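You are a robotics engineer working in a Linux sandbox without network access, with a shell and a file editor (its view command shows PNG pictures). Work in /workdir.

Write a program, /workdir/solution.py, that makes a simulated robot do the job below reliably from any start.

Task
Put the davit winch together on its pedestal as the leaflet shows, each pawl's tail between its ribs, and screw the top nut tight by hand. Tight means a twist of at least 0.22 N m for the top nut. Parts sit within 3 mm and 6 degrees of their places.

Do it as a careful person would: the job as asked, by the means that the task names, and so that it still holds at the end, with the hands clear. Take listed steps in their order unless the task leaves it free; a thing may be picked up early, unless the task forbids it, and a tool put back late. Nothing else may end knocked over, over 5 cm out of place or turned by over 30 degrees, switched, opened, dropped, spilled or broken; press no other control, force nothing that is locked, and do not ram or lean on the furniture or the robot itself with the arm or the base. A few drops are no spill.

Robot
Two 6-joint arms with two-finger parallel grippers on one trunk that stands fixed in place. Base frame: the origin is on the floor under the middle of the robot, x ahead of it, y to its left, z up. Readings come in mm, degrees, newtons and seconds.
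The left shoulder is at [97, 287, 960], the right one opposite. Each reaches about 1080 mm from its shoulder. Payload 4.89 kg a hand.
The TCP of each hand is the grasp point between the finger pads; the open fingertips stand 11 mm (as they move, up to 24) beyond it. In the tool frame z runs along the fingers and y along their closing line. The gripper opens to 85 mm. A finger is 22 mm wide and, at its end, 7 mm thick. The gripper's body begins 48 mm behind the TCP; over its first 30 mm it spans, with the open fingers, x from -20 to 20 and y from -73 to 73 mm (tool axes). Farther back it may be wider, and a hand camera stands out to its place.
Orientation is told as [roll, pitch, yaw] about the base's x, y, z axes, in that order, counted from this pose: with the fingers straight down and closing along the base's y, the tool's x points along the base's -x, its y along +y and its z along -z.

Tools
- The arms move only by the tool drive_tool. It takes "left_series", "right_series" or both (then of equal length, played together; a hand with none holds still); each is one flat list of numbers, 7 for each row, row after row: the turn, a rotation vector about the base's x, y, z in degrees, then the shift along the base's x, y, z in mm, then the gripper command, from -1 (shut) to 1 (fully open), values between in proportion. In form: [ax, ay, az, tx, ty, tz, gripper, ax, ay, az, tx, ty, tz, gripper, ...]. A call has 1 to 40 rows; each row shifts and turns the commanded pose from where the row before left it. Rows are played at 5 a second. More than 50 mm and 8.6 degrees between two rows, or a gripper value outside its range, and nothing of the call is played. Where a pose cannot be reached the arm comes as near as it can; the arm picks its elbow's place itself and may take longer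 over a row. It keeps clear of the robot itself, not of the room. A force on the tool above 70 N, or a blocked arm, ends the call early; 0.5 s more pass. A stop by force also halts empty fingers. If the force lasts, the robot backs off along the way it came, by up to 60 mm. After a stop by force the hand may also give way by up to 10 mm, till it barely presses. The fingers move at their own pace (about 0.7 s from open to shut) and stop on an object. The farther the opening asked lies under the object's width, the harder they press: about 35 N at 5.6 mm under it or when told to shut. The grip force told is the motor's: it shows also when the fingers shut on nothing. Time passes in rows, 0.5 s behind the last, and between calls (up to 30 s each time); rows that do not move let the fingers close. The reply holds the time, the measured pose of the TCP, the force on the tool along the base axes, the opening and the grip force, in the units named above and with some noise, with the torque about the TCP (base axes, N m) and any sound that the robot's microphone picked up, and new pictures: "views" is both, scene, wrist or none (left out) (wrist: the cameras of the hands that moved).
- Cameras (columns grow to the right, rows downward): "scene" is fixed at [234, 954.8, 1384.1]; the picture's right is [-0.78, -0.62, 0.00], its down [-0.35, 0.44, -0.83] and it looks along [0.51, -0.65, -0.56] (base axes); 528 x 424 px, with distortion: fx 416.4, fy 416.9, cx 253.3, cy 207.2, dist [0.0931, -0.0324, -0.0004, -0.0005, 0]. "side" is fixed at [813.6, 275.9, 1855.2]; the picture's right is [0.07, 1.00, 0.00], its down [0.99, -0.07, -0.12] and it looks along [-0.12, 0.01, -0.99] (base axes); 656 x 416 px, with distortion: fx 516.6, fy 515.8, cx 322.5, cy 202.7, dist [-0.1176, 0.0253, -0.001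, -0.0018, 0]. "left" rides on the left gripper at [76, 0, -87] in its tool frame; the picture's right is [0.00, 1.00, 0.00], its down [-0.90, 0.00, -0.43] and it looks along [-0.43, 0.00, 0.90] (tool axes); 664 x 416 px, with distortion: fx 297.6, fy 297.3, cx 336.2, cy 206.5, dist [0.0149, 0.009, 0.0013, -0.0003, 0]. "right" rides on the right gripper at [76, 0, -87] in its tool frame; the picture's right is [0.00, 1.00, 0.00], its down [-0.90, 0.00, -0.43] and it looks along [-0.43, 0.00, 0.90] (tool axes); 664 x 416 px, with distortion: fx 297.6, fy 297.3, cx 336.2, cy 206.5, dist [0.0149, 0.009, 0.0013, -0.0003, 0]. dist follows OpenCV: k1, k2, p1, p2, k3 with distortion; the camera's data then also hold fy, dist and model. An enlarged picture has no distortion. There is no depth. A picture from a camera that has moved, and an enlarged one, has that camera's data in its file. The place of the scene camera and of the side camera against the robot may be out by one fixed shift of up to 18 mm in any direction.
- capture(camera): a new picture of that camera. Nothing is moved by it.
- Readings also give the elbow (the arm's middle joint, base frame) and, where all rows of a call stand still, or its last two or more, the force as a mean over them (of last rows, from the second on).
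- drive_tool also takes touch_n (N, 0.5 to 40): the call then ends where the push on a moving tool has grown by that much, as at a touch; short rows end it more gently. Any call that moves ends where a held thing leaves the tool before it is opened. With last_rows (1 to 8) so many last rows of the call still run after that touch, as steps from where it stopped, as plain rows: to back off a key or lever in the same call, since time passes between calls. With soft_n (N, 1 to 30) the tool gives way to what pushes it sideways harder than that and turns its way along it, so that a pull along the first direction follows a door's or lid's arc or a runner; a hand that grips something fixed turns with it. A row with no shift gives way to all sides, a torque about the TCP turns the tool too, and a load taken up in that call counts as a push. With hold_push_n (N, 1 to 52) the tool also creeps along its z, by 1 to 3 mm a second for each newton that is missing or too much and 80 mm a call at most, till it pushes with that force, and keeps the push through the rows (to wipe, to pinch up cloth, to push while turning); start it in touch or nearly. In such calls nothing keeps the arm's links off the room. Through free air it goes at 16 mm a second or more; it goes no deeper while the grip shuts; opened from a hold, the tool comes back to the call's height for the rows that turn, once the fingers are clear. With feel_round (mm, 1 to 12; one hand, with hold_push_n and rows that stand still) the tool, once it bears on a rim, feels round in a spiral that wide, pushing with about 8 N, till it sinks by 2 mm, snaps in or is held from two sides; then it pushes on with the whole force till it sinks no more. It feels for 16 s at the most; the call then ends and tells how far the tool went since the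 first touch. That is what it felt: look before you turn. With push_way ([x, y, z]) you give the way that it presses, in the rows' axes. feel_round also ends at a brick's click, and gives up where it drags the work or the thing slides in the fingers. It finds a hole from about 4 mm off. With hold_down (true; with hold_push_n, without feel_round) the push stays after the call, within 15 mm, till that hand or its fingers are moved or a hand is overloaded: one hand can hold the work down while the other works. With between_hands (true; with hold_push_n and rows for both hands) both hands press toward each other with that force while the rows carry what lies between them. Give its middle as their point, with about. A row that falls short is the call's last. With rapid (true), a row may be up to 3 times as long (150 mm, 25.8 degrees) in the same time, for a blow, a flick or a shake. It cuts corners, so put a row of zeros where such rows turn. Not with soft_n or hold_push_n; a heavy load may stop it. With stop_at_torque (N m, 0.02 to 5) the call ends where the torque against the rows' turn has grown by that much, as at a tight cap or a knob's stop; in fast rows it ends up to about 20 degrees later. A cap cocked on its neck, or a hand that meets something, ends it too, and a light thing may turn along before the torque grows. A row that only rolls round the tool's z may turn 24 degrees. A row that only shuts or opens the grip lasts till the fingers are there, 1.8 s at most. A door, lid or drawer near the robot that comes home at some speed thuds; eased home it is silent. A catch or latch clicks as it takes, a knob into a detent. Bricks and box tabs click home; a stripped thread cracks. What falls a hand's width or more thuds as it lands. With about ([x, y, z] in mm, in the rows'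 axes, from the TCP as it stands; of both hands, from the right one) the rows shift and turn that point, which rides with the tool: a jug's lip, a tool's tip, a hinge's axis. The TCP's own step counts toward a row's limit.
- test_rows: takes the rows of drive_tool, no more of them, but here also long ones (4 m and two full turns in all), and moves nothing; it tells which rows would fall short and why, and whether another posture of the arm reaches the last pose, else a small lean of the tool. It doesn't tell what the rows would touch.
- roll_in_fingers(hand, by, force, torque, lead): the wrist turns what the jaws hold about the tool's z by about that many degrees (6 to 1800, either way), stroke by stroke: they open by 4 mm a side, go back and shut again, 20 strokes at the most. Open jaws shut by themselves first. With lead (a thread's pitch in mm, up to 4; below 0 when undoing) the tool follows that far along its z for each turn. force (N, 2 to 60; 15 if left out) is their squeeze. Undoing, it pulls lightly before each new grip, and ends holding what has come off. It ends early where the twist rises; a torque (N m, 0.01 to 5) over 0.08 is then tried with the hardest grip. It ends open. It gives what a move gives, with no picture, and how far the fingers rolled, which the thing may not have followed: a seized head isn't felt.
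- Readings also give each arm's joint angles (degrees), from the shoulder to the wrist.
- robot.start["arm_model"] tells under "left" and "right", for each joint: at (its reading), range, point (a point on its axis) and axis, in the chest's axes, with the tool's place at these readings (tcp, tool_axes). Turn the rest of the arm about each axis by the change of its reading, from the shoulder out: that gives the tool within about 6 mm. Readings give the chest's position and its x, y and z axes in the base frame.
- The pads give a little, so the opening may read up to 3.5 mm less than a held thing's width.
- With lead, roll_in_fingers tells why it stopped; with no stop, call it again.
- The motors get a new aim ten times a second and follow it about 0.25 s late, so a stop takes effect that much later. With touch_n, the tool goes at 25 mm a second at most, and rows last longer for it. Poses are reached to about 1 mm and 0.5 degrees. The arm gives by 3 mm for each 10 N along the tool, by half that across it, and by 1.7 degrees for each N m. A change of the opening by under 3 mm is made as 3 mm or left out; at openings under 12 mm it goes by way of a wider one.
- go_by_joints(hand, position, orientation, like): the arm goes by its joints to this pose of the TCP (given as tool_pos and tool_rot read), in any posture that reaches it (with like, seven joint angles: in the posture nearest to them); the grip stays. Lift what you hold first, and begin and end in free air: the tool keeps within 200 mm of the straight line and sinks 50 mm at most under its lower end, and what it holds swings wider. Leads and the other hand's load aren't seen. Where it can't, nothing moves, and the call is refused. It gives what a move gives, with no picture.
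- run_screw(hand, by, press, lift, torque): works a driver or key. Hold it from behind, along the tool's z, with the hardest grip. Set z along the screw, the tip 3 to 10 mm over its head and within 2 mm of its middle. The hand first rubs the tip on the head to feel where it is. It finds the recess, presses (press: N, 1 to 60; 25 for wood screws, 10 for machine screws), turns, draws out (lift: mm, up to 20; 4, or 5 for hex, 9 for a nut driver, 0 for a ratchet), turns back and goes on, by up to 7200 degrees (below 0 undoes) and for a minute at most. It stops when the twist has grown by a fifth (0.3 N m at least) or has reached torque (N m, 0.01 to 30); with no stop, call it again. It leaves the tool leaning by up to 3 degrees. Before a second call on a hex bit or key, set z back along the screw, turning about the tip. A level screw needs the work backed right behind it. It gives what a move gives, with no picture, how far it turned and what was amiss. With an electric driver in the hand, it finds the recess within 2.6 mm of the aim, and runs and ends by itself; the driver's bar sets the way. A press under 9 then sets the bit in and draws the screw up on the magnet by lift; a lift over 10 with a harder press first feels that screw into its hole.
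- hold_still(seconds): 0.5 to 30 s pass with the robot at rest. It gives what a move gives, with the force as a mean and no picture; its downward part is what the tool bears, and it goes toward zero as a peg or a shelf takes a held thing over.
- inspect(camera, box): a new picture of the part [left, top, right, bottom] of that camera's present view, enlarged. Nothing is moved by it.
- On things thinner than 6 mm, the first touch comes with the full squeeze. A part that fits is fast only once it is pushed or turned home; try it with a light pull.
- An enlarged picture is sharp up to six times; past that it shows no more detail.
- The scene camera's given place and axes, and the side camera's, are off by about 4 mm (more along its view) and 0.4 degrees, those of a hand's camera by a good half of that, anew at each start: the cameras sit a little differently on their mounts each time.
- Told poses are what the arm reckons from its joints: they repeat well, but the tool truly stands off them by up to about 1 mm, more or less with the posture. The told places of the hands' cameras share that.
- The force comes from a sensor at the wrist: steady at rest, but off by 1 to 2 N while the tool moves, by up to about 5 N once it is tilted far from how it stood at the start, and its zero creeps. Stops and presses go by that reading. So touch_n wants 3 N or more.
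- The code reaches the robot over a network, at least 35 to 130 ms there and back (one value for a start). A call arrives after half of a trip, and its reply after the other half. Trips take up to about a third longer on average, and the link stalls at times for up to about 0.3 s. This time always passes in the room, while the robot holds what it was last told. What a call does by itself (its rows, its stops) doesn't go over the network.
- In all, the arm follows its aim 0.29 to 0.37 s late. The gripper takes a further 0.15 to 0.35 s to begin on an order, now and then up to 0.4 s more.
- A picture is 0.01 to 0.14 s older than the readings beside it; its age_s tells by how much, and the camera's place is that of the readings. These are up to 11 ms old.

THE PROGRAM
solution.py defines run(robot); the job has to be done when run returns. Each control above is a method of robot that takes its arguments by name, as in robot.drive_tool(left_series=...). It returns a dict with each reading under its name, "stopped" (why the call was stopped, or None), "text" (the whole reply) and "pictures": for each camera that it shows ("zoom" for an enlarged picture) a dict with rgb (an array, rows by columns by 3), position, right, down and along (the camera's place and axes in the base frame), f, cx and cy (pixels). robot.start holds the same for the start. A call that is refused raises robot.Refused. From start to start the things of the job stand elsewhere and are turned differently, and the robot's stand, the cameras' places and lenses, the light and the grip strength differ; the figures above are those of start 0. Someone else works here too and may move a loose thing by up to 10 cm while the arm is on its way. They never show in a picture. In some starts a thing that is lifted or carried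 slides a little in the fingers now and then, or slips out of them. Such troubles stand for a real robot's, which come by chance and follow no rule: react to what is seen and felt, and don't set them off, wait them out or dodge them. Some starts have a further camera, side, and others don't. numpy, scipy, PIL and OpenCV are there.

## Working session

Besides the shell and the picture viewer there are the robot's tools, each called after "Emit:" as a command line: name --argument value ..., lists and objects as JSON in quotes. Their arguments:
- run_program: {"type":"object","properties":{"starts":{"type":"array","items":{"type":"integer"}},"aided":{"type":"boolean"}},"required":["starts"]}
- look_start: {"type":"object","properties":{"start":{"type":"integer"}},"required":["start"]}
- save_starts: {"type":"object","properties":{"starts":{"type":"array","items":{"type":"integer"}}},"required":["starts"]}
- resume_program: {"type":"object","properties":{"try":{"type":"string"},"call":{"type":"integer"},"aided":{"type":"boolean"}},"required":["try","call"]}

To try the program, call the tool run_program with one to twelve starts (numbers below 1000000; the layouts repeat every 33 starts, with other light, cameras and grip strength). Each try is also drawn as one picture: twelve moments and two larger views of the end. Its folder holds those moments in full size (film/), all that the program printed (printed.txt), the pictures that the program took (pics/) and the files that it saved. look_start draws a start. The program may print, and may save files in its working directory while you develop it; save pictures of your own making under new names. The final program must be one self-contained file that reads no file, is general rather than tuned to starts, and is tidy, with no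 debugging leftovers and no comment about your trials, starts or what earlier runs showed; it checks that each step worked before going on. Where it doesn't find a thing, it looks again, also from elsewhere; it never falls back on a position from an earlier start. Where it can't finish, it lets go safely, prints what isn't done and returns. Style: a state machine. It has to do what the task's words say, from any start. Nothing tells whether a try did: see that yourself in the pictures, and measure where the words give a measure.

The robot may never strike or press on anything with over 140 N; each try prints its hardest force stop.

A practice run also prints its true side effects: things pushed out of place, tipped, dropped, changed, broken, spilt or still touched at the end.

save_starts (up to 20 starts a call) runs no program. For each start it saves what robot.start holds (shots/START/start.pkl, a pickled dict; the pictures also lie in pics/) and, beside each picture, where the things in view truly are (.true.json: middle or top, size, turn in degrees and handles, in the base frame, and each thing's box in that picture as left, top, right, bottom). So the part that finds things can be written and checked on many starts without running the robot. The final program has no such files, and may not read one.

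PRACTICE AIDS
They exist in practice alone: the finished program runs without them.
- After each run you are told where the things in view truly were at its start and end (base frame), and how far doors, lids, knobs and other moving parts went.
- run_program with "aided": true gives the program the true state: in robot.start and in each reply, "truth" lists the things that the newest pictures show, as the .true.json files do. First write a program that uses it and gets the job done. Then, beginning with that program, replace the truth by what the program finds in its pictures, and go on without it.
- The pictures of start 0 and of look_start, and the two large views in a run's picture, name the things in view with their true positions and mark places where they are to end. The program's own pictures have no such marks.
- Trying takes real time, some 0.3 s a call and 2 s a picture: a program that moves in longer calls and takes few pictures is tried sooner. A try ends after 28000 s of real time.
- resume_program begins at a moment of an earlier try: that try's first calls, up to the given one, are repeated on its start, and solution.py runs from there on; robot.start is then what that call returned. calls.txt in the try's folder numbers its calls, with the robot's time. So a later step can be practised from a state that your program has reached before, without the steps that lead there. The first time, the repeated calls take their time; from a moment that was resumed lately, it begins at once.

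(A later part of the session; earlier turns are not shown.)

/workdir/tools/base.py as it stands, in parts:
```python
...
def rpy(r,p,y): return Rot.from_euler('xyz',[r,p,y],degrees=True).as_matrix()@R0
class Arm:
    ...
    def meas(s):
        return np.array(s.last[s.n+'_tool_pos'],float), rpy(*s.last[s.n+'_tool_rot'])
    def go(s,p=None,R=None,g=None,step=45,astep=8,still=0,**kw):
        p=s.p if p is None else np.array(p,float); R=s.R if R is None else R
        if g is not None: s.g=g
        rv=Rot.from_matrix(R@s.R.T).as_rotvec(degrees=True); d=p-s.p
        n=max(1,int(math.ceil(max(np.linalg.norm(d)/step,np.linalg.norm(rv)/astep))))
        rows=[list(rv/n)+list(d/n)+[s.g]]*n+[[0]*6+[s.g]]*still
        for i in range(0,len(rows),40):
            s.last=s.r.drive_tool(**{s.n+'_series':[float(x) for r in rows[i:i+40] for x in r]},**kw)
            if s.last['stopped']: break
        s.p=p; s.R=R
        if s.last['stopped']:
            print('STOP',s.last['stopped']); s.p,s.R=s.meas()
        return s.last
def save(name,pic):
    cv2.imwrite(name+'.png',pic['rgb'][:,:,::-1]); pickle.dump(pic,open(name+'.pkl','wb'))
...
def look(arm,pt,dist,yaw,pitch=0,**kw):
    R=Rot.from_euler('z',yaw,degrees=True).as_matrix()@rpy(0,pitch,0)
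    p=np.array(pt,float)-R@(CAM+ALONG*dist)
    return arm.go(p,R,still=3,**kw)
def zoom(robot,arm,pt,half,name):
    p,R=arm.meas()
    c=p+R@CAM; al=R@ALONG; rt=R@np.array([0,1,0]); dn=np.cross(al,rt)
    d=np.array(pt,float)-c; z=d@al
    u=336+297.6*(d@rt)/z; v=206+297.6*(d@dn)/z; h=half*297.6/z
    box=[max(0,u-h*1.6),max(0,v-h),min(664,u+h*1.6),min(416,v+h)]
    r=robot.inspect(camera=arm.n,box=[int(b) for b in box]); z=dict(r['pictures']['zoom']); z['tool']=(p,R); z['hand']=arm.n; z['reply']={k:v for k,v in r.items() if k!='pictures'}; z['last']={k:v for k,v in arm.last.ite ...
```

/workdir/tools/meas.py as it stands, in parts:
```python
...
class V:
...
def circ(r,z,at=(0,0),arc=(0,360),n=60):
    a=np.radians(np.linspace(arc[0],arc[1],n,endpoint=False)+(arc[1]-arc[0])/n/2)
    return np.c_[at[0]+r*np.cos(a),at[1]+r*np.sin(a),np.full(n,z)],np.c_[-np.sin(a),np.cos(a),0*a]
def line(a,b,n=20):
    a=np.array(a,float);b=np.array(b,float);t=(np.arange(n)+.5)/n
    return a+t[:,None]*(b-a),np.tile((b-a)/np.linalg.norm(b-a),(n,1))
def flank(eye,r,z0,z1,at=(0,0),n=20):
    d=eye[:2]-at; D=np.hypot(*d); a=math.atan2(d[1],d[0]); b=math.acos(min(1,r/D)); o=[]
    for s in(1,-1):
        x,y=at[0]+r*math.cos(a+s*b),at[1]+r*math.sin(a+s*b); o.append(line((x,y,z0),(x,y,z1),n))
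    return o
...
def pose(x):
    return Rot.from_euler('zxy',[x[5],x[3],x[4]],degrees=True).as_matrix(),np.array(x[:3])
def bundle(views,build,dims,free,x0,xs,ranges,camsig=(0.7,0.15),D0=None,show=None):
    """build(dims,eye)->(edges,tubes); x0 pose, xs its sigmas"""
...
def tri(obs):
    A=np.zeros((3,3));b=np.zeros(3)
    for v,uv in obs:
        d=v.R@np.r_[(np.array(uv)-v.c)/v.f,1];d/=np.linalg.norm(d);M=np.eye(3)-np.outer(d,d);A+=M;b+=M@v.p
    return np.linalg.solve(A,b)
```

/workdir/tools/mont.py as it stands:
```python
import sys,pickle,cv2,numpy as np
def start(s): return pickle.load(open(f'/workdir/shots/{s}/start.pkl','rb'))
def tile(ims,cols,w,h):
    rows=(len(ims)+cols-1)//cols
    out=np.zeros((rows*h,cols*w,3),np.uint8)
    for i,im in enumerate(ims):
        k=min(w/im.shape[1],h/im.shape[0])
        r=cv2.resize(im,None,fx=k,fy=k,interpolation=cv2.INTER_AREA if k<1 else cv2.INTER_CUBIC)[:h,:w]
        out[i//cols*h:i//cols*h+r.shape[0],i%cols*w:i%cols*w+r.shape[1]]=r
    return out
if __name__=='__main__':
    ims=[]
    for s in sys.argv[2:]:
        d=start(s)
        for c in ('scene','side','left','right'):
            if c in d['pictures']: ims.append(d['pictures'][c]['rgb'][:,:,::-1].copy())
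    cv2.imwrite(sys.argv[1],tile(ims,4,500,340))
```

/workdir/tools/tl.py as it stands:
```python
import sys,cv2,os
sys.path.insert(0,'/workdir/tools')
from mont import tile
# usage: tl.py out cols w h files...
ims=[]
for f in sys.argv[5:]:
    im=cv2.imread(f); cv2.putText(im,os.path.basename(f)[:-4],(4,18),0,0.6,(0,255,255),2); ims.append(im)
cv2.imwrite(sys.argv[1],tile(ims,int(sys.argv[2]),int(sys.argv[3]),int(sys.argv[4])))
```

```bash
cd /workdir
python3 - <<'E'
s=open('tools/base.py').read()
s=s.replace("        p=s.p if p is None else np.array(p,float); R=s.R if R is None else R\n","        s.p,s.R=s.meas()\n        p=s.p if p is None else np.array(p,float); R=s.R if R is None else R\n")
open('tools/base.py','w').write(s)
E
cat tools/base.py - > solution.py <<'E'
def run(robot):
    L=Arm(robot,'left'); Rr=Arm(robot,'right')
    L.go([500,550,1050])
    for n,pt,h in [('bu',[660,105,742],18),('pw',[660,-7,740],18),('ge',[720,105,740],22),('rb',[795,25,744],28),('tw',[873,100,743],32),('sp',[725,-27,742],28),('sh',[762,-98,775],52),('fa',[852,-82,755],55)]:
        for k,(yaw,pitch) in enumerate([(20,25),(20,-15),(80,-5),(-40,-5),(80,-42)]):
            if k==4 and n in('bu','ge','tw','rb'): continue
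            look(Rr,pt,250,yaw,pitch); zoom(robot,Rr,pt,h,n+str(k))
        look(Rr,pt,280,20,0)
E
```

```text
(no output)
```

Emit:
run_program --starts '[0]'

```text
start 0: the program ran to its end; ended at 134 s after 81 calls; force stops 0; side effects: none; picture: runs/008_start0/film.png
truly, at the start (base frame, mm): winch pedestal middle [761.0, 248.0, 794.0], turned -90.0 degrees; gear bush middle [660.0, 105.0, 742.0], turned -90.0 degrees; winch gear middle [720.0, 105.0, 740.0], turned -90.0 degrees; winch pawl middle [660.0, -7.0, 740.0], turned -90.0 degrees; roller bearing middle [795.0, 100.0, 744.0], turned -90.0 degrees; thrust washer middle [873.0, 100.0, 743.0], turned -90.0 degrees; gear bush middle [660.0, 55.0, 742.0], turned -90.0 degrees; winch gear middle [720.0, 40.0, 740.0], turned -90.0 degrees; winch pawl middle [660.0, -77.0, 740.0], turned -90.0 degrees; roller bearing middle [795.0, 25.0, 744.0], turned -90.0 degrees; thrust washer middle [873.0, 20.0, 743.0], turned -90.0 degrees; bearing spacer middle [725.0, -27.0, 742.0], turned -90.0 degrees; winch drum middle [926.0, 610.0, 777.0], turned 120.0 degrees; lower jaw middle [855.0, 430.0, 745.0], turned -90.0 degrees; stripper ring middle [662.0, 450.0, 740.0], turned -163.0 degrees; upper jaw middle [735.0, 578.0, 744.0], turned -118.0 degrees
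truly, at the end (base frame, mm): winch pedestal middle [761.0, 248.0, 794.0], turned -90.0 degrees; gear bush middle [660.0, 105.0, 742.0], turned -90.0 degrees; winch gear middle [720.0, 105.0, 740.0], turned -90.0 degrees; winch pawl middle [660.0, -7.0, 740.0], turned -90.0 degrees; roller bearing middle [795.0, 100.0, 744.0], turned -90.0 degrees; thrust washer middle [873.0, 100.0, 743.0], turned -90.0 degrees; gear bush middle [660.0, 55.0, 742.0], turned -90.0 degrees; winch gear middle [720.0, 40.0, 740.0], turned -90.0 degrees; winch pawl middle [660.0, -77.0, 740.0], turned -90.0 degrees; roller bearing middle [795.0, 25.0, 744.0], turned -90.0 degrees; thrust washer middle [873.0, 20.0, 743.0], turned -90.0 degrees; bearing spacer middle [725.0, -27.0, 742.0], turned -90.0 degrees; winch drum middle [926.0, 610.0, 777.0], turned 120.0 degrees; lower jaw middle [855.0, 430.0, 745.0], turned -90.0 degrees; stripper ring middle [662.0, 450.0, 740.0], turned -163.0 degrees; upper jaw middle [735.0, 578.0, 744.0], turned -118.0 degrees
```

```bash
cd /workdir/runs/008_start0; python3 ../../tools/tl.py ../../v/m.png 3 664 416 fa0.png fa1.png fa2.png fa3.png fa4.png sh0.png sh1.png sh4.png pw0.png pw2.png pw4.png ge0.png
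```

```text
(no output)
```

View /workdir/v/m.png

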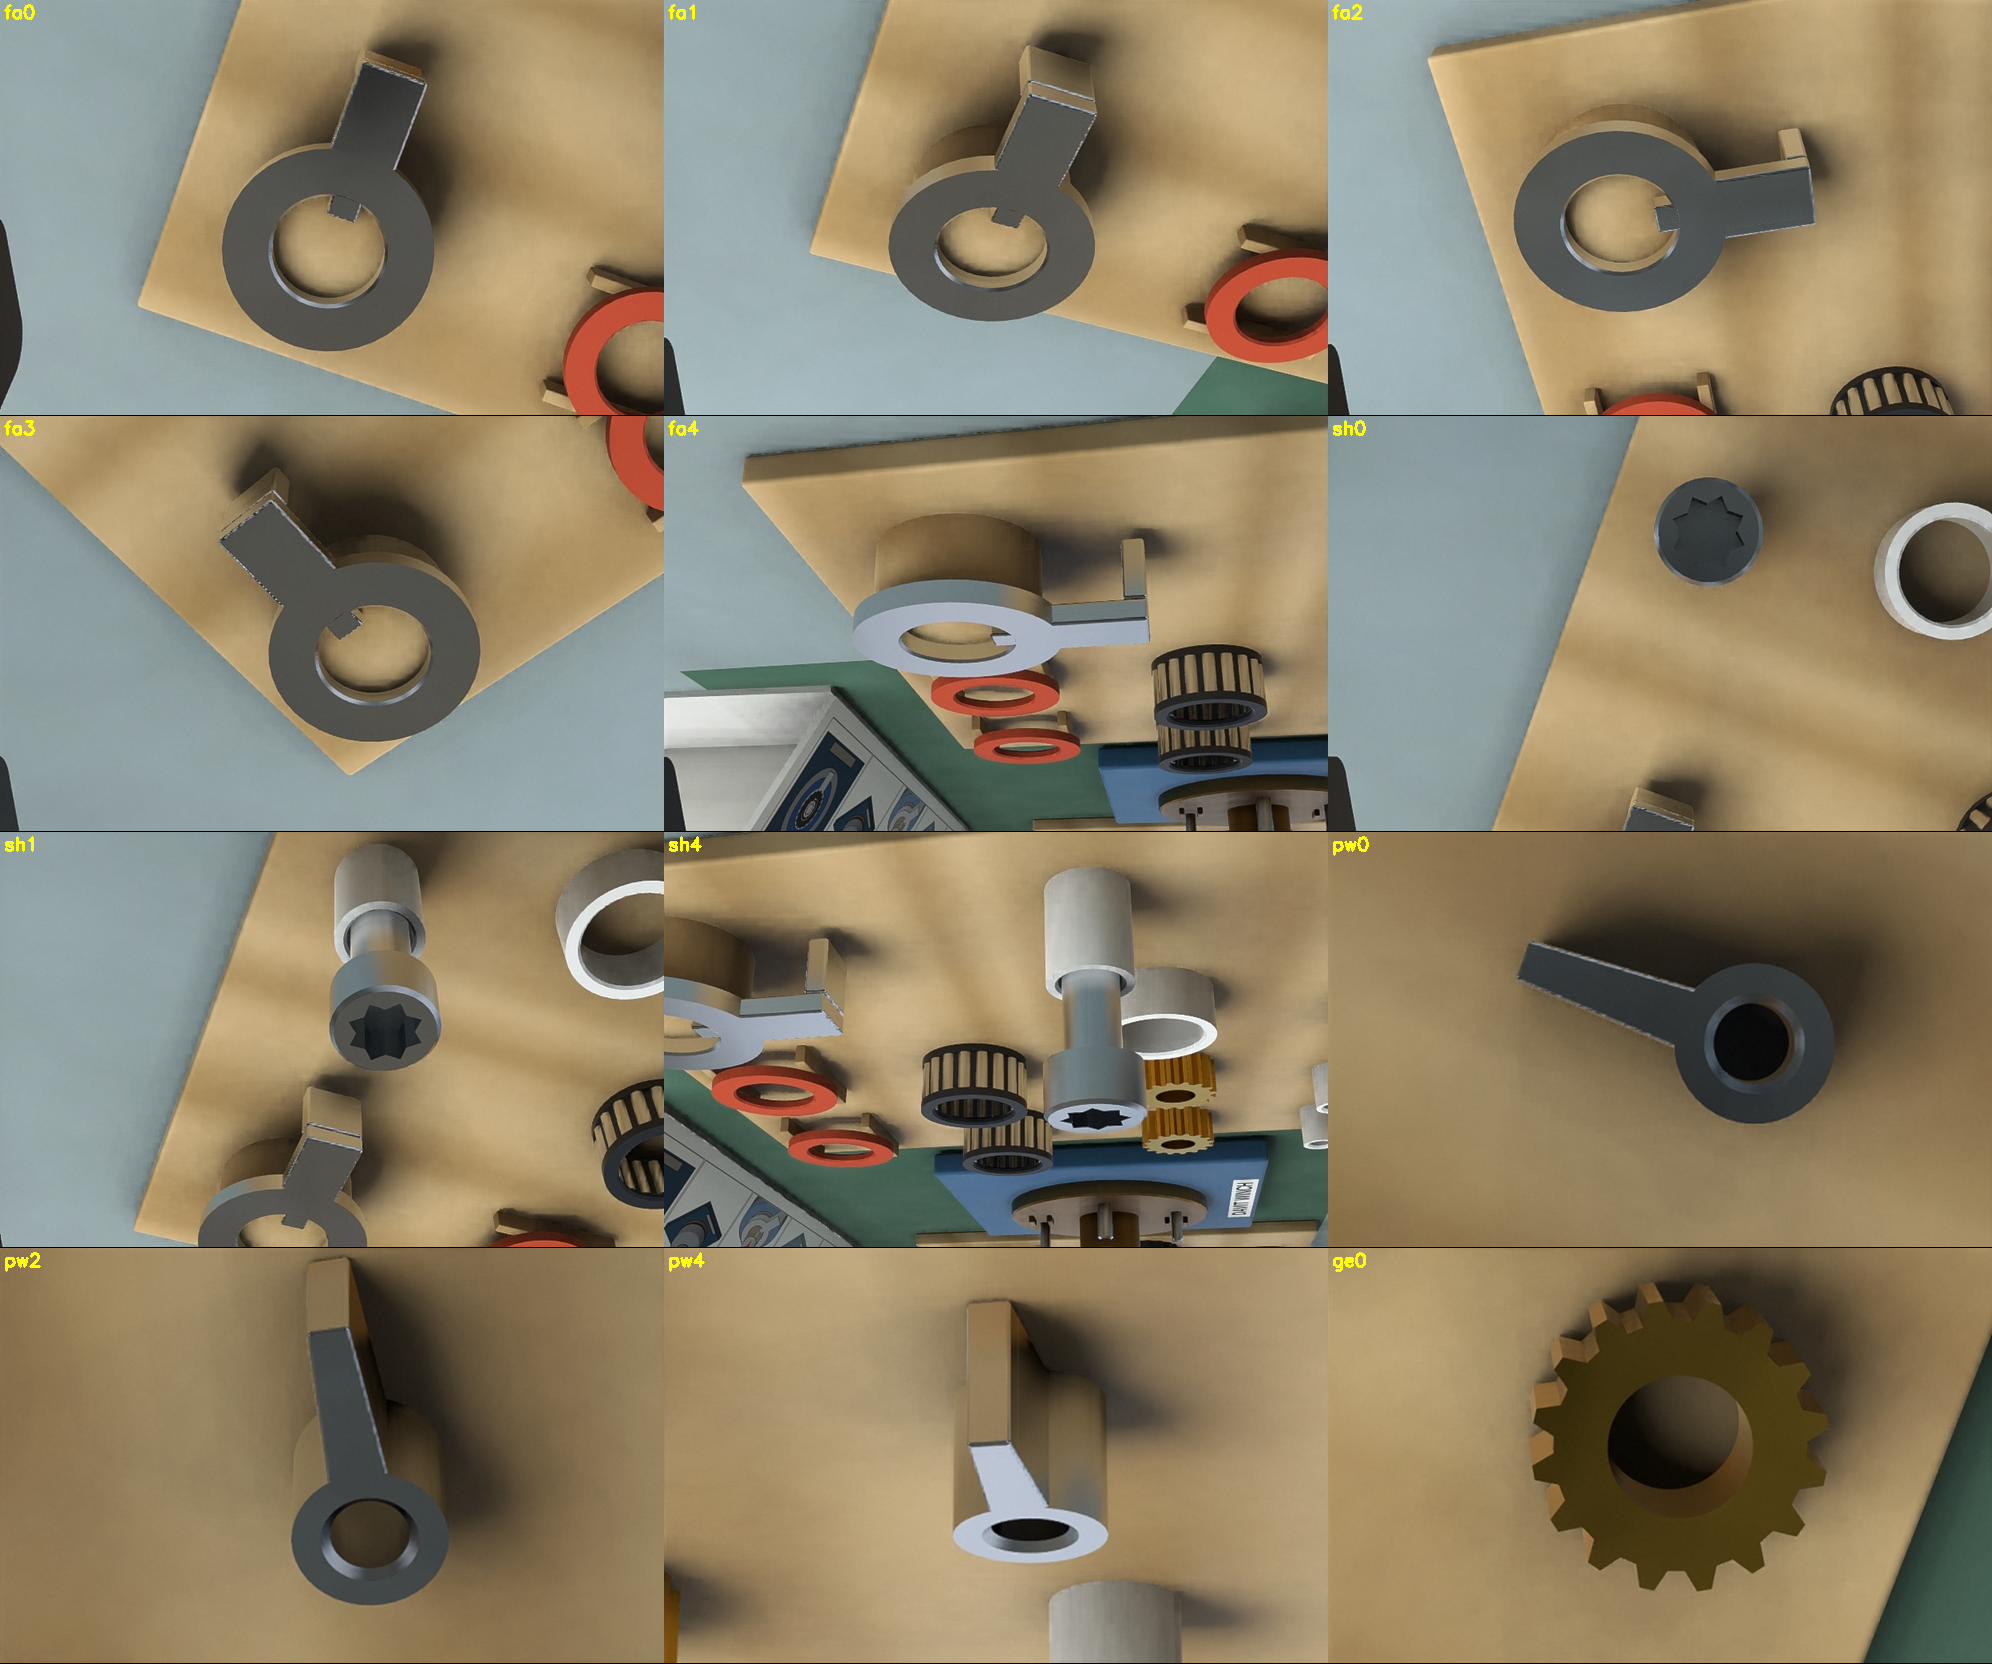

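```bash
cd /workdir/tools; cat > t1.py <<'E'
from meas import *
d='/workdir/runs/008_start0/'
def vs(n,d=d): return [V(f) for f in sorted(glob.glob(d+n+'?.pkl'))]
fa=vs('fa');sh=vs('sh');pw=vs('pw')
print('fa centre',tri([(fa[0],(329,249)),(fa[1],(991-664,245)),(fa[2],(1619-1328,221)),(fa[4],(955-664,640-416))]))
print('fa tip',tri([(fa[0],(426,85)),(fa[1],(1095-664,114)),(fa[2],(1814-1328,222)),(fa[4],(1149-664,641-416))]))
print('fa tip2',tri([(fa[0],(364,64)),(fa[1],(1028-664,95)),(fa[2],(1809-1328,168)),(fa[4],(1147-664,620-416))]))
print('fa leg',tri([(fa[1],(1026-664,46)),(fa[2],(1798-1328,129)),(fa[4],(1143-664,540-416))]))
print('key',tri([(fa[0],(354,222)),(fa[2],(1660-1328,231)),(fa[3],(344,639-416))]),tri([(fa[0],(327,213)),(fa[2],(1656-1328,208)),(fa[3],(327,624-416))]))
print('sh top',tri([(sh[0],(1708-1328,532-416)),(sh[1],(385,1033-832)),(sh[4],(1097-664,1119-832))]))
print('holder top',tri([(sh[1],(380,932-832)),(sh[4],(1089-664,984-832))]))
print('pw',tri([(pw[0],(1754-1328,1043-832)),(pw[2],(370,1539-1248)),(pw[4],(1031-664,1535-1248))]),tri([(pw[0],(1524-1328,959-832)),(pw[2],(329,1330-1248)),(pw[4],(989-664,1444-1248))]))
E
python3 t1.py
```

```text
fa centre [864.056 -80.08  756.993]
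fa tip [813.428 -71.553 758.07 ]
fa tip2 [813.455 -88.639 759.026]
fa leg [813.557 -88.948 736.843]
key [853.34  -78.718 762.802] [853.549 -83.331 755.118]
sh top [738.661 -94.99  796.341]
holder top [738.921 -94.644 758.847]
pw [658.861  -0.618 744.711] [658.833 -21.539 744.871]
```

```bash
cd /workdir/tools; cat > t1.py <<'E'
from meas import *
import meas
d='/workdir/runs/008_start0/'; d6='/workdir/runs/006_start1/'
def vs(n,d=d): return [V(f) for f in sorted(glob.glob(d+n+'?.pkl'))]
outs=[]
def go(name,views,build,dims,fixed,x0,xs=[2,2,2,.01,.01,.01],r0=[20,14,10],sh=1,cs=(1,.1)):
    print('=====',name)
    _,x,D=bundle(views,build,dims,[],x0,xs,r0,camsig=cs)
    dm,x,D=bundle(views,build,dims,[k for k in dims if k not in fixed],x,xs,[10,8,6,4,3],D0=D,camsig=cs,show=[sh])
    outs.append(cv2.imread('/workdir/v/m.png')[:,:1000])
def ring(d,eye):
    g=type('D',(),d); e=[circ(g.R,g.h),circ(g.R,0),circ(g.r,g.h-g.c),circ(g.r,g.c)]+flank(eye,g.R,0,g.h,n=10)
    if 'r2' in d: e.append(circ(g.r2,g.h))
    return e,[(0,0,g.r,g.R,0,g.h)]
def teeth(n,R,r,wt,wb,z):
    P=[]
    for k in range(n):
        for a,rr in((-wb,r),(-wt,R),(wt,R),(wb,r)):
            t=math.radians(360*k/n+a); P.append((rr*math.cos(t),rr*math.sin(t),z))
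    return [line(P[i-1],P[i],1) for i in range(len(P))]
o=np.array([-1.1,-.6,-2.2])
go('bush',vs('bu'),ring,dict(R=7,r=4.3,r2=5.3,h=16,c=1),['R'],np.r_[o+[660,105,734],0,0,0])
go('spacer',vs('sp'),ring,dict(R=19,r=15,r2=16,h=16,c=1),['R'],np.r_[o+[725,-27,734],0,0,0])
go('bearing',vs('rb'),ring,dict(R=20,r=15,r2=16,h=20,c=1),['R'],np.r_[o+[795,25,734],0,0,0])
go('washer',vs('tw'),ring,dict(R=24,r=15,r2=16,h=4,c=1),['R'],np.r_[o+[873,100,741],0,0,0])
def pawl(d,eye):
    g=type('D',(),d); e=[circ(g.R,g.h,arc=(25,335)),circ(g.r,g.h-g.c),circ(g.r2,g.h)]+flank(eye,g.R,0,g.h,n=10)
    for s in(1,-1): e+=[line((7,s*g.w0,g.h),(g.L,s*g.w1,g.h)),line((g.L,s*g.w1,0),(g.L,s*g.w1,g.h),8)]
    e+=[line((g.L,-g.w1,g.h),(g.L,g.w1,g.h),5),line((g.L,-g.w1,0),(g.L,g.w1,0),5)]
    return e,[(0,0,g.r,g.R,0,g.h)]+[(x,0,0,2,0,g.h) for x in range(8,20,2)]
go('pawl',vs('pw'),pawl,dict(R=6.8,r=3.3,r2=4.3,h=13,c=1,L=21,w0=2.6,w1=1.7),['h'],[658.86,-.6,731.8,0,0,-90],xs=[2,2,2,.01,.01,3],sh=2)
def feeder(d,eye):
    g=type('D',(),d); e=[circ(g.R,g.h,arc=(22,338)),circ(g.R,0,arc=(25,335)),circ(g.r,g.h-1,arc=(20,340)),circ(g.r2,g.h,arc=(20,340))]
    for s in(1,-1): e+=[line((28,s*g.w,g.h),(g.L,s*g.w,g.h)),line((g.L,s*g.w,g.leg),(g.L,s*g.w,g.h),12),line((g.L2,s*g.w,g.leg),(g.L2,s*g.w,0),12),line((g.k,s*g.kw,g.h),(14.5,s*g.kw,g.h),5)]
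    e+=[line((g.L,-g.w,g.h),(g.L,g.w,g.h),10),line((g.L,-g.w,g.leg),(g.L,g.w,g.leg),10),line((g.k,-g.kw,g.h),(g.k,g.kw,g.h),6)]
    return e,[(0,0,g.r,g.R,0,g.h)]+[(x,y,0,3,0,g.h) for x in range(28,49,3) for y in(-6,-3,0,3,6)]+[(48.5,y,0,2.3,g.leg,0) for y in(-7,-4,-1,1,4,7)]
go('feeder',vs('fa'),feeder,dict(R=28,r=15,r2=16,h=6,w=9,L=51,L2=46,leg=-15,k=10.5,kw=3.5),[],[864,-80.1,751.5,0,0,180],xs=[2,2,1,.01,.01,3],sh=4,cs=(.5,.1))
def shaft(d,eye):
    g=type('D',(),d); e=[circ(g.R2,0),circ(g.R,-g.c),circ(g.R,g.hz),circ(g.hr,g.hh),circ(g.hr,g.hb),circ(g.hi,g.hh)]+flank(eye,g.R,g.hz,-1,n=10)+flank(eye,g.r,g.hh,g.hz,n=10)+flank(eye,g.hr,g.hb,g.hh,n=10)
    return e,[(0,0,0,g.R,g.hz,-1),(0,0,0,g.r,-60,0),(0,0,g.hi,g.hr,g.hb,g.hh)]
go('shaft',vs('sh'),shaft,dict(R=12.5,R2=11.5,c=1,hz=-14,r=7.5,hr=12,hi=9.5,hh=-37.5,hb=-64.5),[],[738.8,-94.9,796.3,0,0,0],xs=[2,2,1,.01,.01,3],sh=4,cs=(.5,.1))
def gear(d,eye):
    g=type('D',(),d); return [circ(g.r,g.h),circ(g.r,0)]+teeth(16,g.R,g.rr,g.wt,g.wb,g.h),[(0,0,g.r,g.rr,0,g.h)]
go('gear',vs('ge'),gear,dict(R=15.6,rr=13.4,r=7.3,wt=2.8,wb=6.5,h=13),['h'],np.r_[o+[720,105,734],0,0,6],xs=[2,2,2,.01,.01,10],sh=0)
def nut(d,eye):
    g=type('D',(),d); return [circ(g.r,g.h),circ(g.r,0)]+teeth(18,g.R,g.rr,g.wt,g.wb,g.h)+[circ(g.rr+.8,0)],[(0,0,g.r,g.rr,0,g.h)]
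v=vs('nut',d6); c=tri([(v[0],(308*1.328,(410-313)*1.328)),(v[1],(311*1.328,(441-313)*1.328))]); print(c)
go('nut',v,nut,dict(R=26,rr=24.3,r=15,wt=2.5,wb=8,h=c[2]-735.1),[],[c[0],c[1],735.1,0,0,0],xs=[2,2,.3,.01,.01,10],sh=1)
cv2.imwrite('/workdir/v/m.png',tile(outs,3,664,416))
E
python3 t1.py | grep -v -e '^{}' -e median
```

```text
===== bush
pose [658.948 104.363 731.856  -0.      0.     -0.   ]
{'r': '4.43±0.01', 'r2': '5.25±0.01', 'h': '16.07±0.06', 'c': '0.80±0.03'}
pose [658.966 104.385 731.935  -0.001   0.001  -0.   ]
===== spacer
pose [724.085 -26.899 731.756  -0.001   0.001   0.   ]
{'r': '14.91±0.01', 'r2': '15.74±0.01', 'h': '16.06±0.03', 'c': '0.81±0.02'}
pose [724.268 -26.545 732.404  -0.007   0.005   0.   ]
===== bearing
pose [794.499  24.944 730.875  -0.001   0.     -0.   ]
{'r': '14.95±0.01', 'r2': '15.77±0.01', 'h': '20.22±0.06', 'c': '0.83±0.03'}
pose [794.464  25.199 731.529  -0.003   0.002  -0.   ]
===== washer
pose [872.401 100.29  738.329  -0.001   0.001   0.   ]
{'r': '14.94±0.01', 'r2': '15.75±0.01', 'h': '4.04±0.04', 'c': '0.81±0.03'}
pose [872.425 100.398 738.887  -0.003   0.003   0.   ]
===== pawl
pose [659.078  -0.176 731.88   -0.      0.    -90.174]
{'R': '6.78±0.02', 'r': '3.44±0.01', 'r2': '4.25±0.01', 'c': '0.84±0.02', 'L': '20.89±0.06', 'w0': '2.48±0.02', 'w1': '1.71±0.01'}
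pose [658.658  -0.293 732.952  -0.001   0.    -90.208]
===== feeder
pose [864.861 -79.238 751.947  -0.001   0.    180.18 ]
{'R': '27.95±0.05', 'r': '15.00±0.03', 'r2': '15.76±0.03', 'h': '6.07±0.05', 'w': '8.77±0.03', 'L': '50.98±0.10', 'L2': '45.53±0.10', 'leg': '-16.53±0.20', 'k': '10.01±0.07', 'kw': '3.89±0.05'}
pose [864.633 -79.331 752.824  -0.004   0.001 180.056]
===== shaft
pose [739.55  -94.374 794.75    0.001  -0.001   0.2  ]
{'R': '12.47±0.02', 'R2': '11.46±0.02', 'c': '1.02±0.04', 'hz': '-14.06±0.06', 'r': '7.44±0.05', 'hr': '11.43±0.03', 'hi': '9.16±0.03', 'hh': '-36.11±0.08', 'hb': '-64.19±0.15'}
pose [739.544 -94.777 796.29   -0.001   0.004   0.193]
===== gear
pose [718.687 104.761 732.464   0.     -0.      7.496]
{'R': '15.40±0.07', 'rr': '13.12±0.08', 'r': '7.49±0.02', 'wt': '3.27±3.09', 'wb': '6.86±3.93'}
pose [718.496 104.842 733.716  -0.002   0.001   7.461]
[751.022 309.017 749.231]
===== nut
pose [750.469 308.894 735.423   0.     -0.     -3.733]
{'R': '26.23±0.09', 'rr': '24.70±0.09', 'r': '15.08±0.05', 'wt': '1.84±1.86', 'wb': '7.36±2.69', 'h': '16.13±0.09'}
pose [750.721 308.636 735.385   0.002   0.     -3.705]
```

View /workdir/v/m.png

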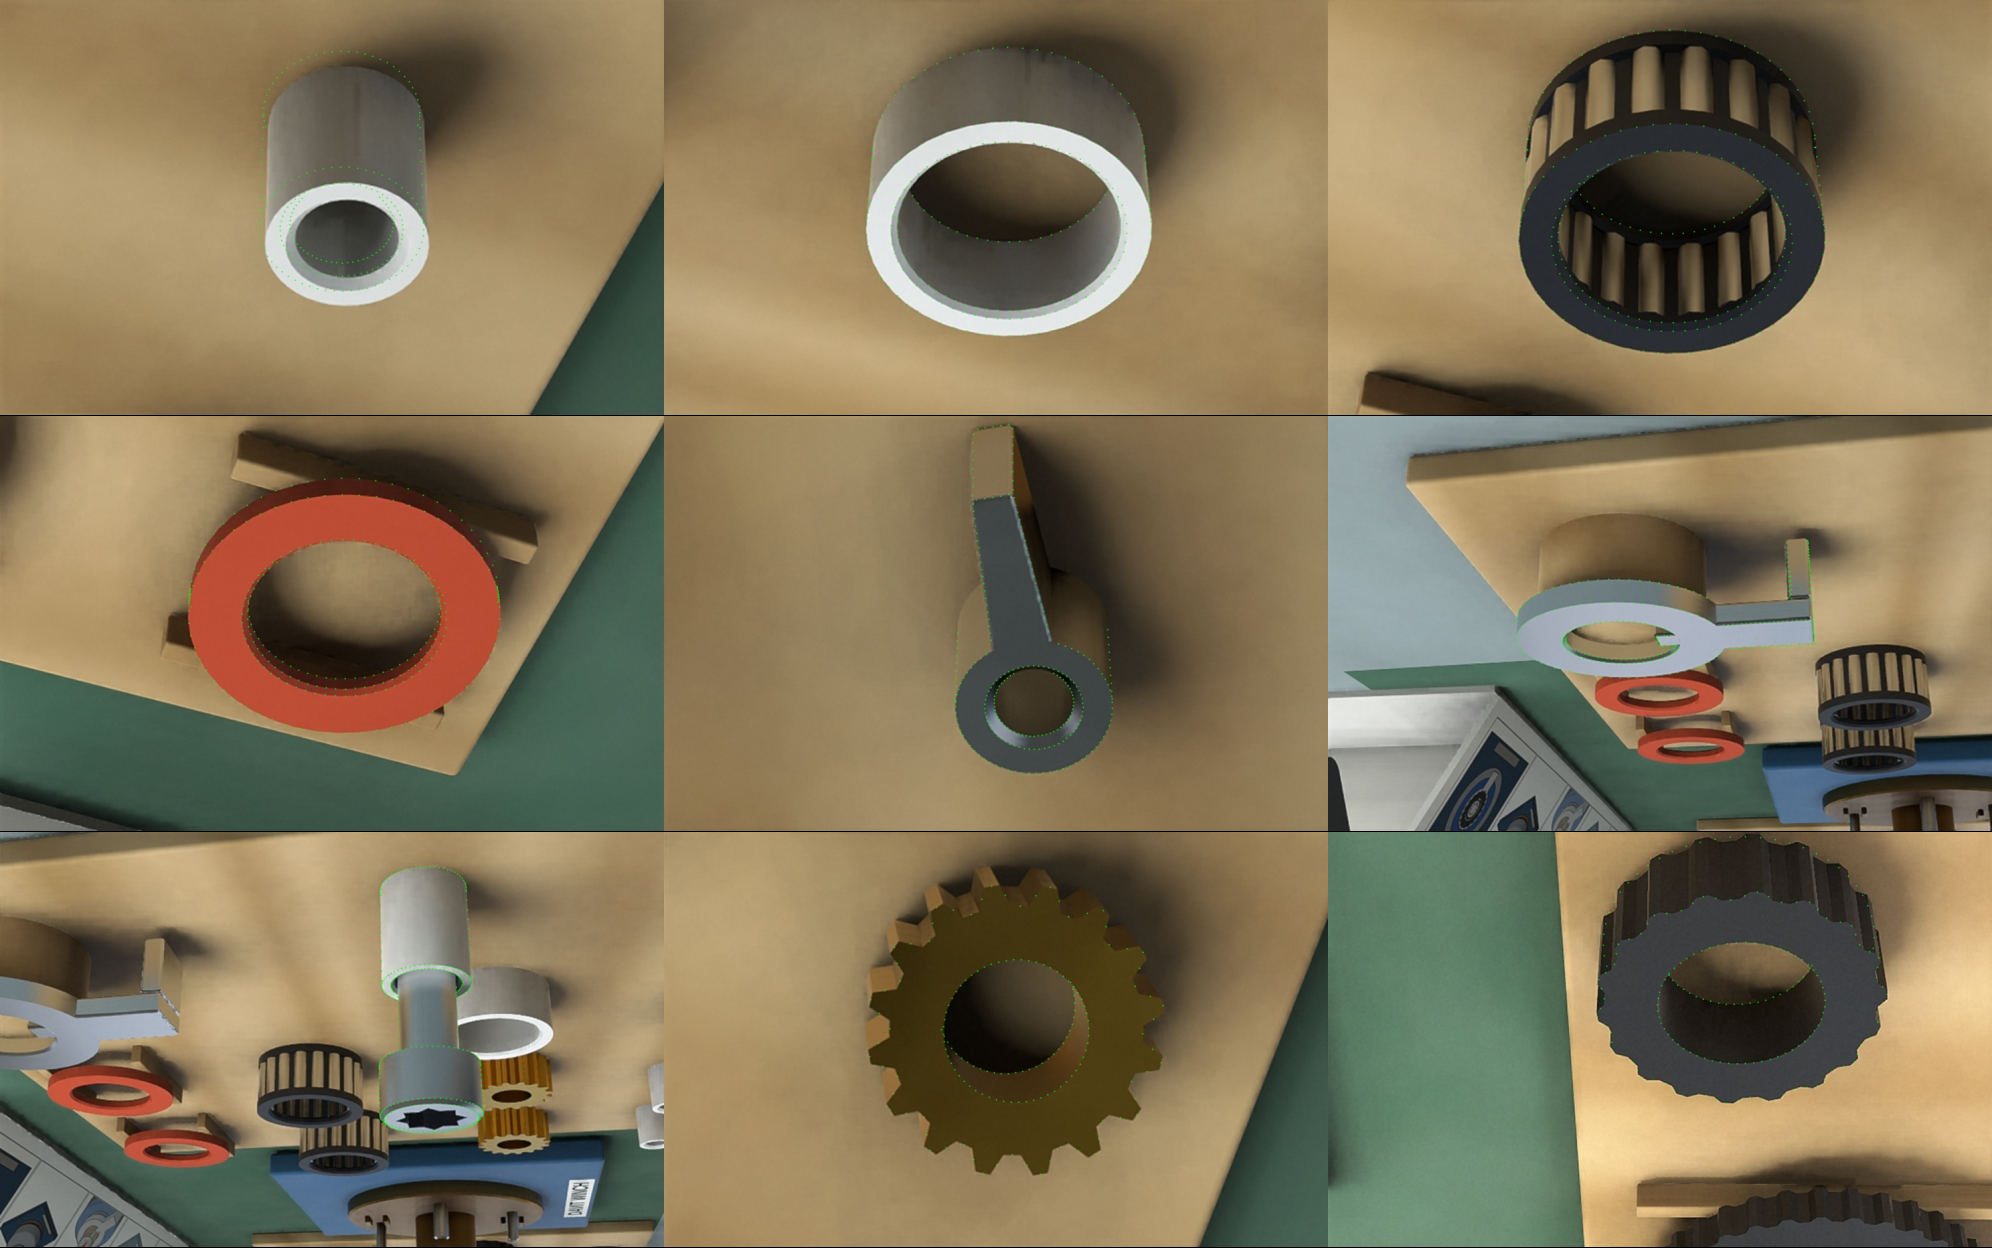

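```bash
cd /workdir/tools; python3 - <<'E'
s=open('t1.py').read()
open('partm.py','w').write(s[:s.index("o=np.array([-1.1")])
E
cat > t1.py <<'E'
from partm import *
def vs6(n):
    o=vs(n,d6)
    for v in o:
        v.p=v.p+v.R@[-.185,-.358,2.78]; v.R=v.R@Rot.from_rotvec([-.016,-.143,-.195],degrees=True).as_matrix()
    return o
def ctr(v,a,b): return tri([(v[0],np.array(a)*1.328),(v[1],np.array(b)*1.328)])
v=vs6('sr');c=ctr(v,(256,160),(256,157));print(c)
go('sr',v,ring,dict(R=31,r=25,r2=25.8,h=5,c=.8),['c'],[c[0],c[1],c[2]-5,0,-17,0],xs=[2,2,2,5,5,.01],cs=(.3,.05))
v=vs6('uj');c=ctr(v,(254,159),(256,160));print(c)
go('uj',v,ring,dict(R=42,r=25,r2=25.8,h=7,c=.8),['c'],[c[0],c[1],c[2]-7,0,8,0],xs=[2,2,2,5,5,.01],cs=(.3,.05))
def lj(d,eye):
    g=type('D',(),d); return [circ(g.r,g.h),circ(g.r,0)]+teeth(36,g.R,g.rr,g.wt,g.wb,g.h),[(0,0,g.r,g.rr,0,g.h)]
v=vs6('lj')
go('lj',v,lj,dict(R=42,rr=40.3,r=25,h=8,wt=1.3,wb=3.3),['wt','wb'],[856,330,741,0,0,2.5],xs=[2,2,2,.1,.1,5],cs=(.3,.05),sh=0)
def drum(d,eye):
    g=type('D',(),d)
    e=[circ(g.n2,g.h),circ(g.n,g.h-g.c),circ(g.b2,g.h),circ(g.b,g.h-g.c),circ(g.B,g.hs-g.c),circ(g.S,g.h1),circ(g.S2,g.h2),circ(g.S,0),circ(g.B,g.h3)]+flank(eye,g.n,g.hs,g.h-1)+flank(eye,g.B,g.h3,g.hs-1)+flank(eye,g.S,0,g.h1)
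    return e,[(0,0,g.b,g.n,g.hs,g.h-.8),(0,0,g.b,g.B,0,g.hs-.8),(0,0,g.b,g.S,0,g.h1)]+[(0,0,g.b,g.S2+(g.B-g.S2)*t,0,g.h2+(g.h3-g.h2)*t) for t in np.linspace(0,1,8)]
v=vs6('dr');c=ctr(v,(272,210),(262,261));print(c)
ax=c-[911,489,779.3];ax/=np.linalg.norm(ax);print(ax); 
b=np.array([911,489,779.3])-46.5*ax
go('drum',v,drum,dict(n=24.5,n2=23.5,c=1,b=20.5,b2=21.3,B=28,hs=72,h=93,S=56,S2=54,h1=25,h2=28,h3=38),['h'],[*b,-math.degrees(math.asin(ax[1])),math.degrees(math.asin(ax[0])),0],xs=[2,2,2,3,3,.01],cs=(.3,.05))
im=outs[-1];outs.pop()
cv2.imwrite('/workdir/v/m.png',np.vstack([tile(outs,3,500,313),cv2.resize(im,(1500,939))]))
E
python3 t1.py | grep -v -e '^{}' -e median
```

```text
[640.291 352.254 737.498]
===== sr
pose [640.048 352.16  735.964   0.104 -14.322  -0.   ]
{'R': '31.05±0.08', 'r': '25.60±0.06', 'r2': '25.57±0.07', 'h': '4.98±0.08'}
pose [640.354 352.186 736.595   0.015 -16.697  -0.   ]
[675.024 473.306 742.599]
===== uj
pose [674.684 472.98  739.732  -0.087   7.654   0.   ]
{'R': '42.14±0.11', 'r': '25.62±0.07', 'r2': '25.49±0.07', 'h': '7.05±0.07'}
pose [675.09  473.048 739.22   -0.079   7.925  -0.   ]
===== lj
pose [855.419 329.853 742.029   0.     -0.046   3.206]
{'R': '42.18±0.11', 'rr': '40.67±0.10', 'r': '25.68±0.07', 'h': '8.08±0.09'}
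pose [856.22  329.854 740.599   0.023   0.019   3.213]
[917.189 490.561 824.593]
[0.135 0.034 0.99 ]
===== drum
pose [903.23  486.99  733.585  -2.413   9.281   0.   ]
{'n': '24.96±0.05', 'n2': '24.03±0.06', 'c': '0.02±0.04', 'b': '20.45±0.05', 'b2': '20.45±0.05', 'B': '28.99±0.05', 'hs': '71.98±0.07', 'S': '55.90±0.10', 'S2': '53.99±0.11', 'h1': '26.28±0.13', 'h2': '27.85±0.23', 'h3': '37.00±0.11'}
pose [903.772 487.2   733.546  -1.937   8.307   0.   ]
```

View /workdir/v/m.png

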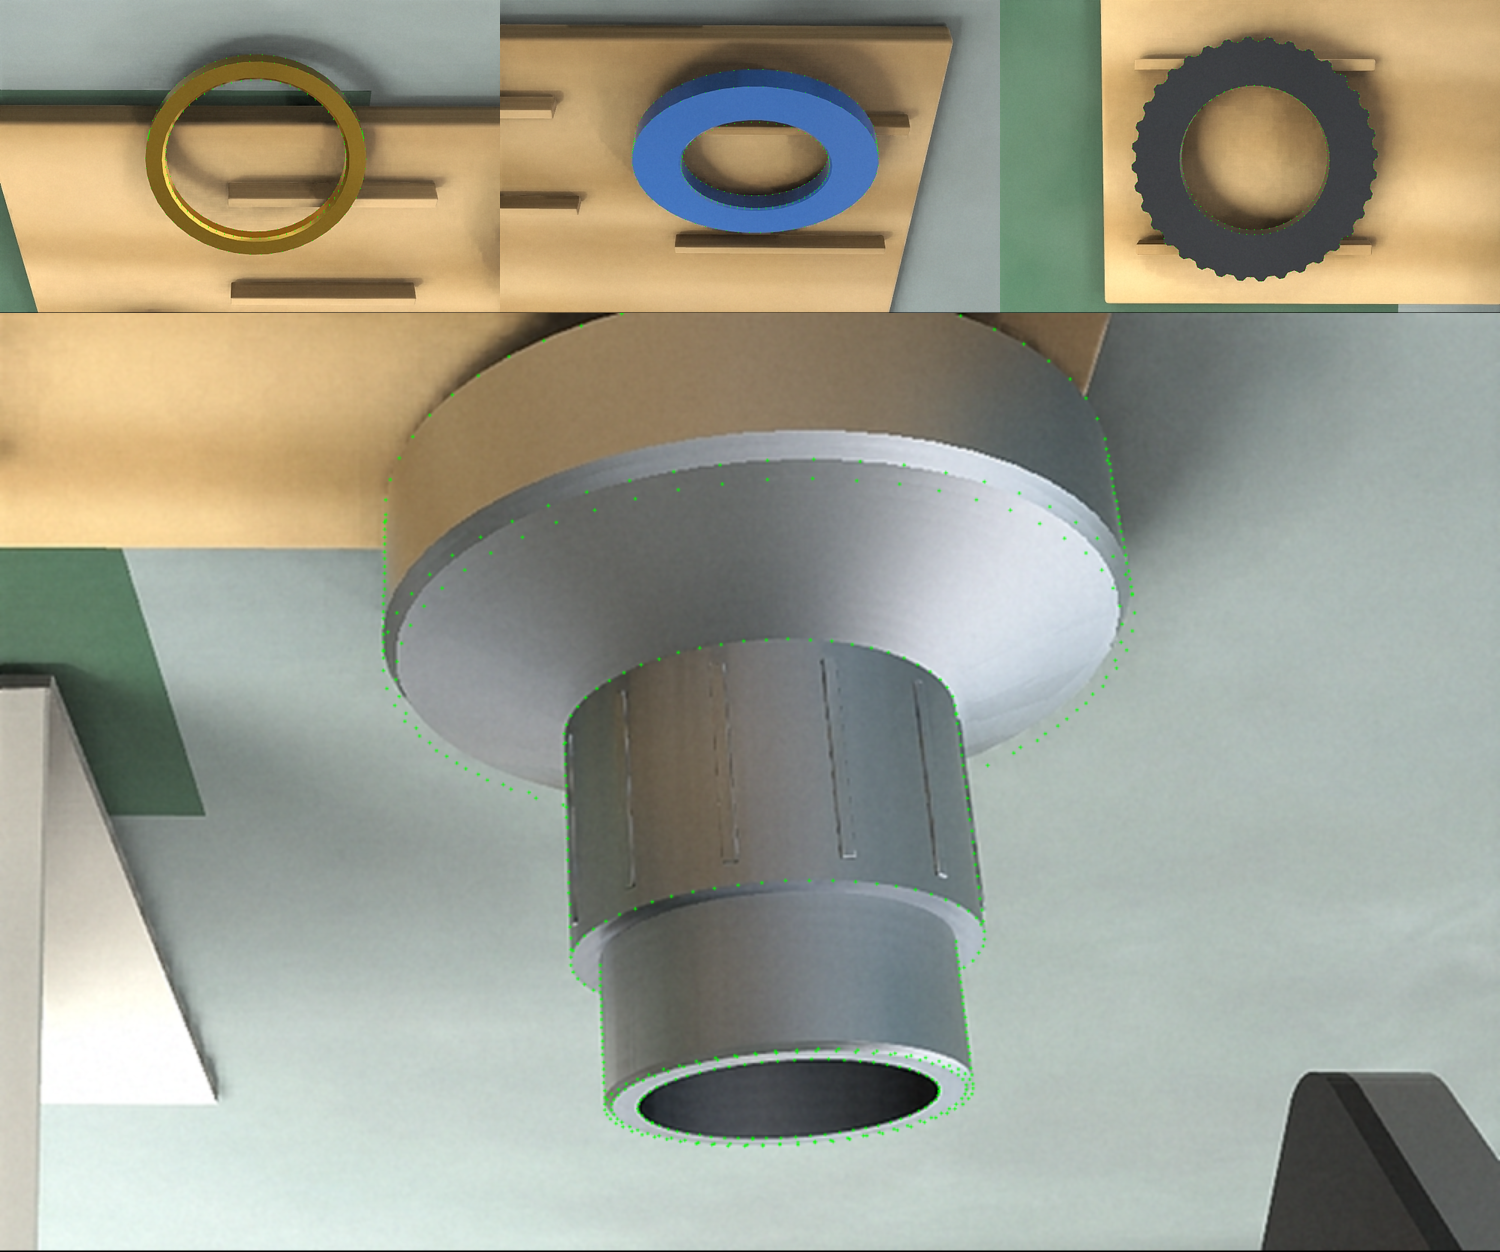

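```bash
cd /workdir
cat tools/base.py - > solution.py <<'E'
def run(robot):
    L=Arm(robot,'left'); Rr=Arm(robot,'right')
    def shot(n):
        for k,box in enumerate(([166,0,500,210],[166,150,500,360],[0,0,664,416])):
            z=dict(robot.inspect(camera='left',box=box)['pictures']['zoom']); z['other']=Rr.meas(); z['w']=Rr.last['right_gripper_width']; save(n+str(k),z)
    Rr.go([620,-200,1000],rpy(0,0,0),still=2)
    L.go([560,400,1100])
    look(L,[620,-200,1060],400,-90,-64.5)
    shot('a')
    Rr.go(g=-0.65,still=8); print(Rr.last['text']); shot('b')
    Rr.go(R=rpy(0,0,-90),still=3); shot('c')
    Rr.go(g=0.1,still=8); print(Rr.last['right_gripper_width']); shot('d')
    Rr.go(g=1,still=8); shot('e')
    for g in (0.95,0.9,0.8,0.5,0,-0.5,-0.7,-0.8,-1,-0.7,0,0.5,0.9):
        t=Rr.last['t'];Rr.go(g=g); print(g,Rr.last['right_gripper_width'],Rr.last['t']-t); Rr.go(still=4); print('   ',Rr.last['right_gripper_width'])
E
```

```text
(no output)
```

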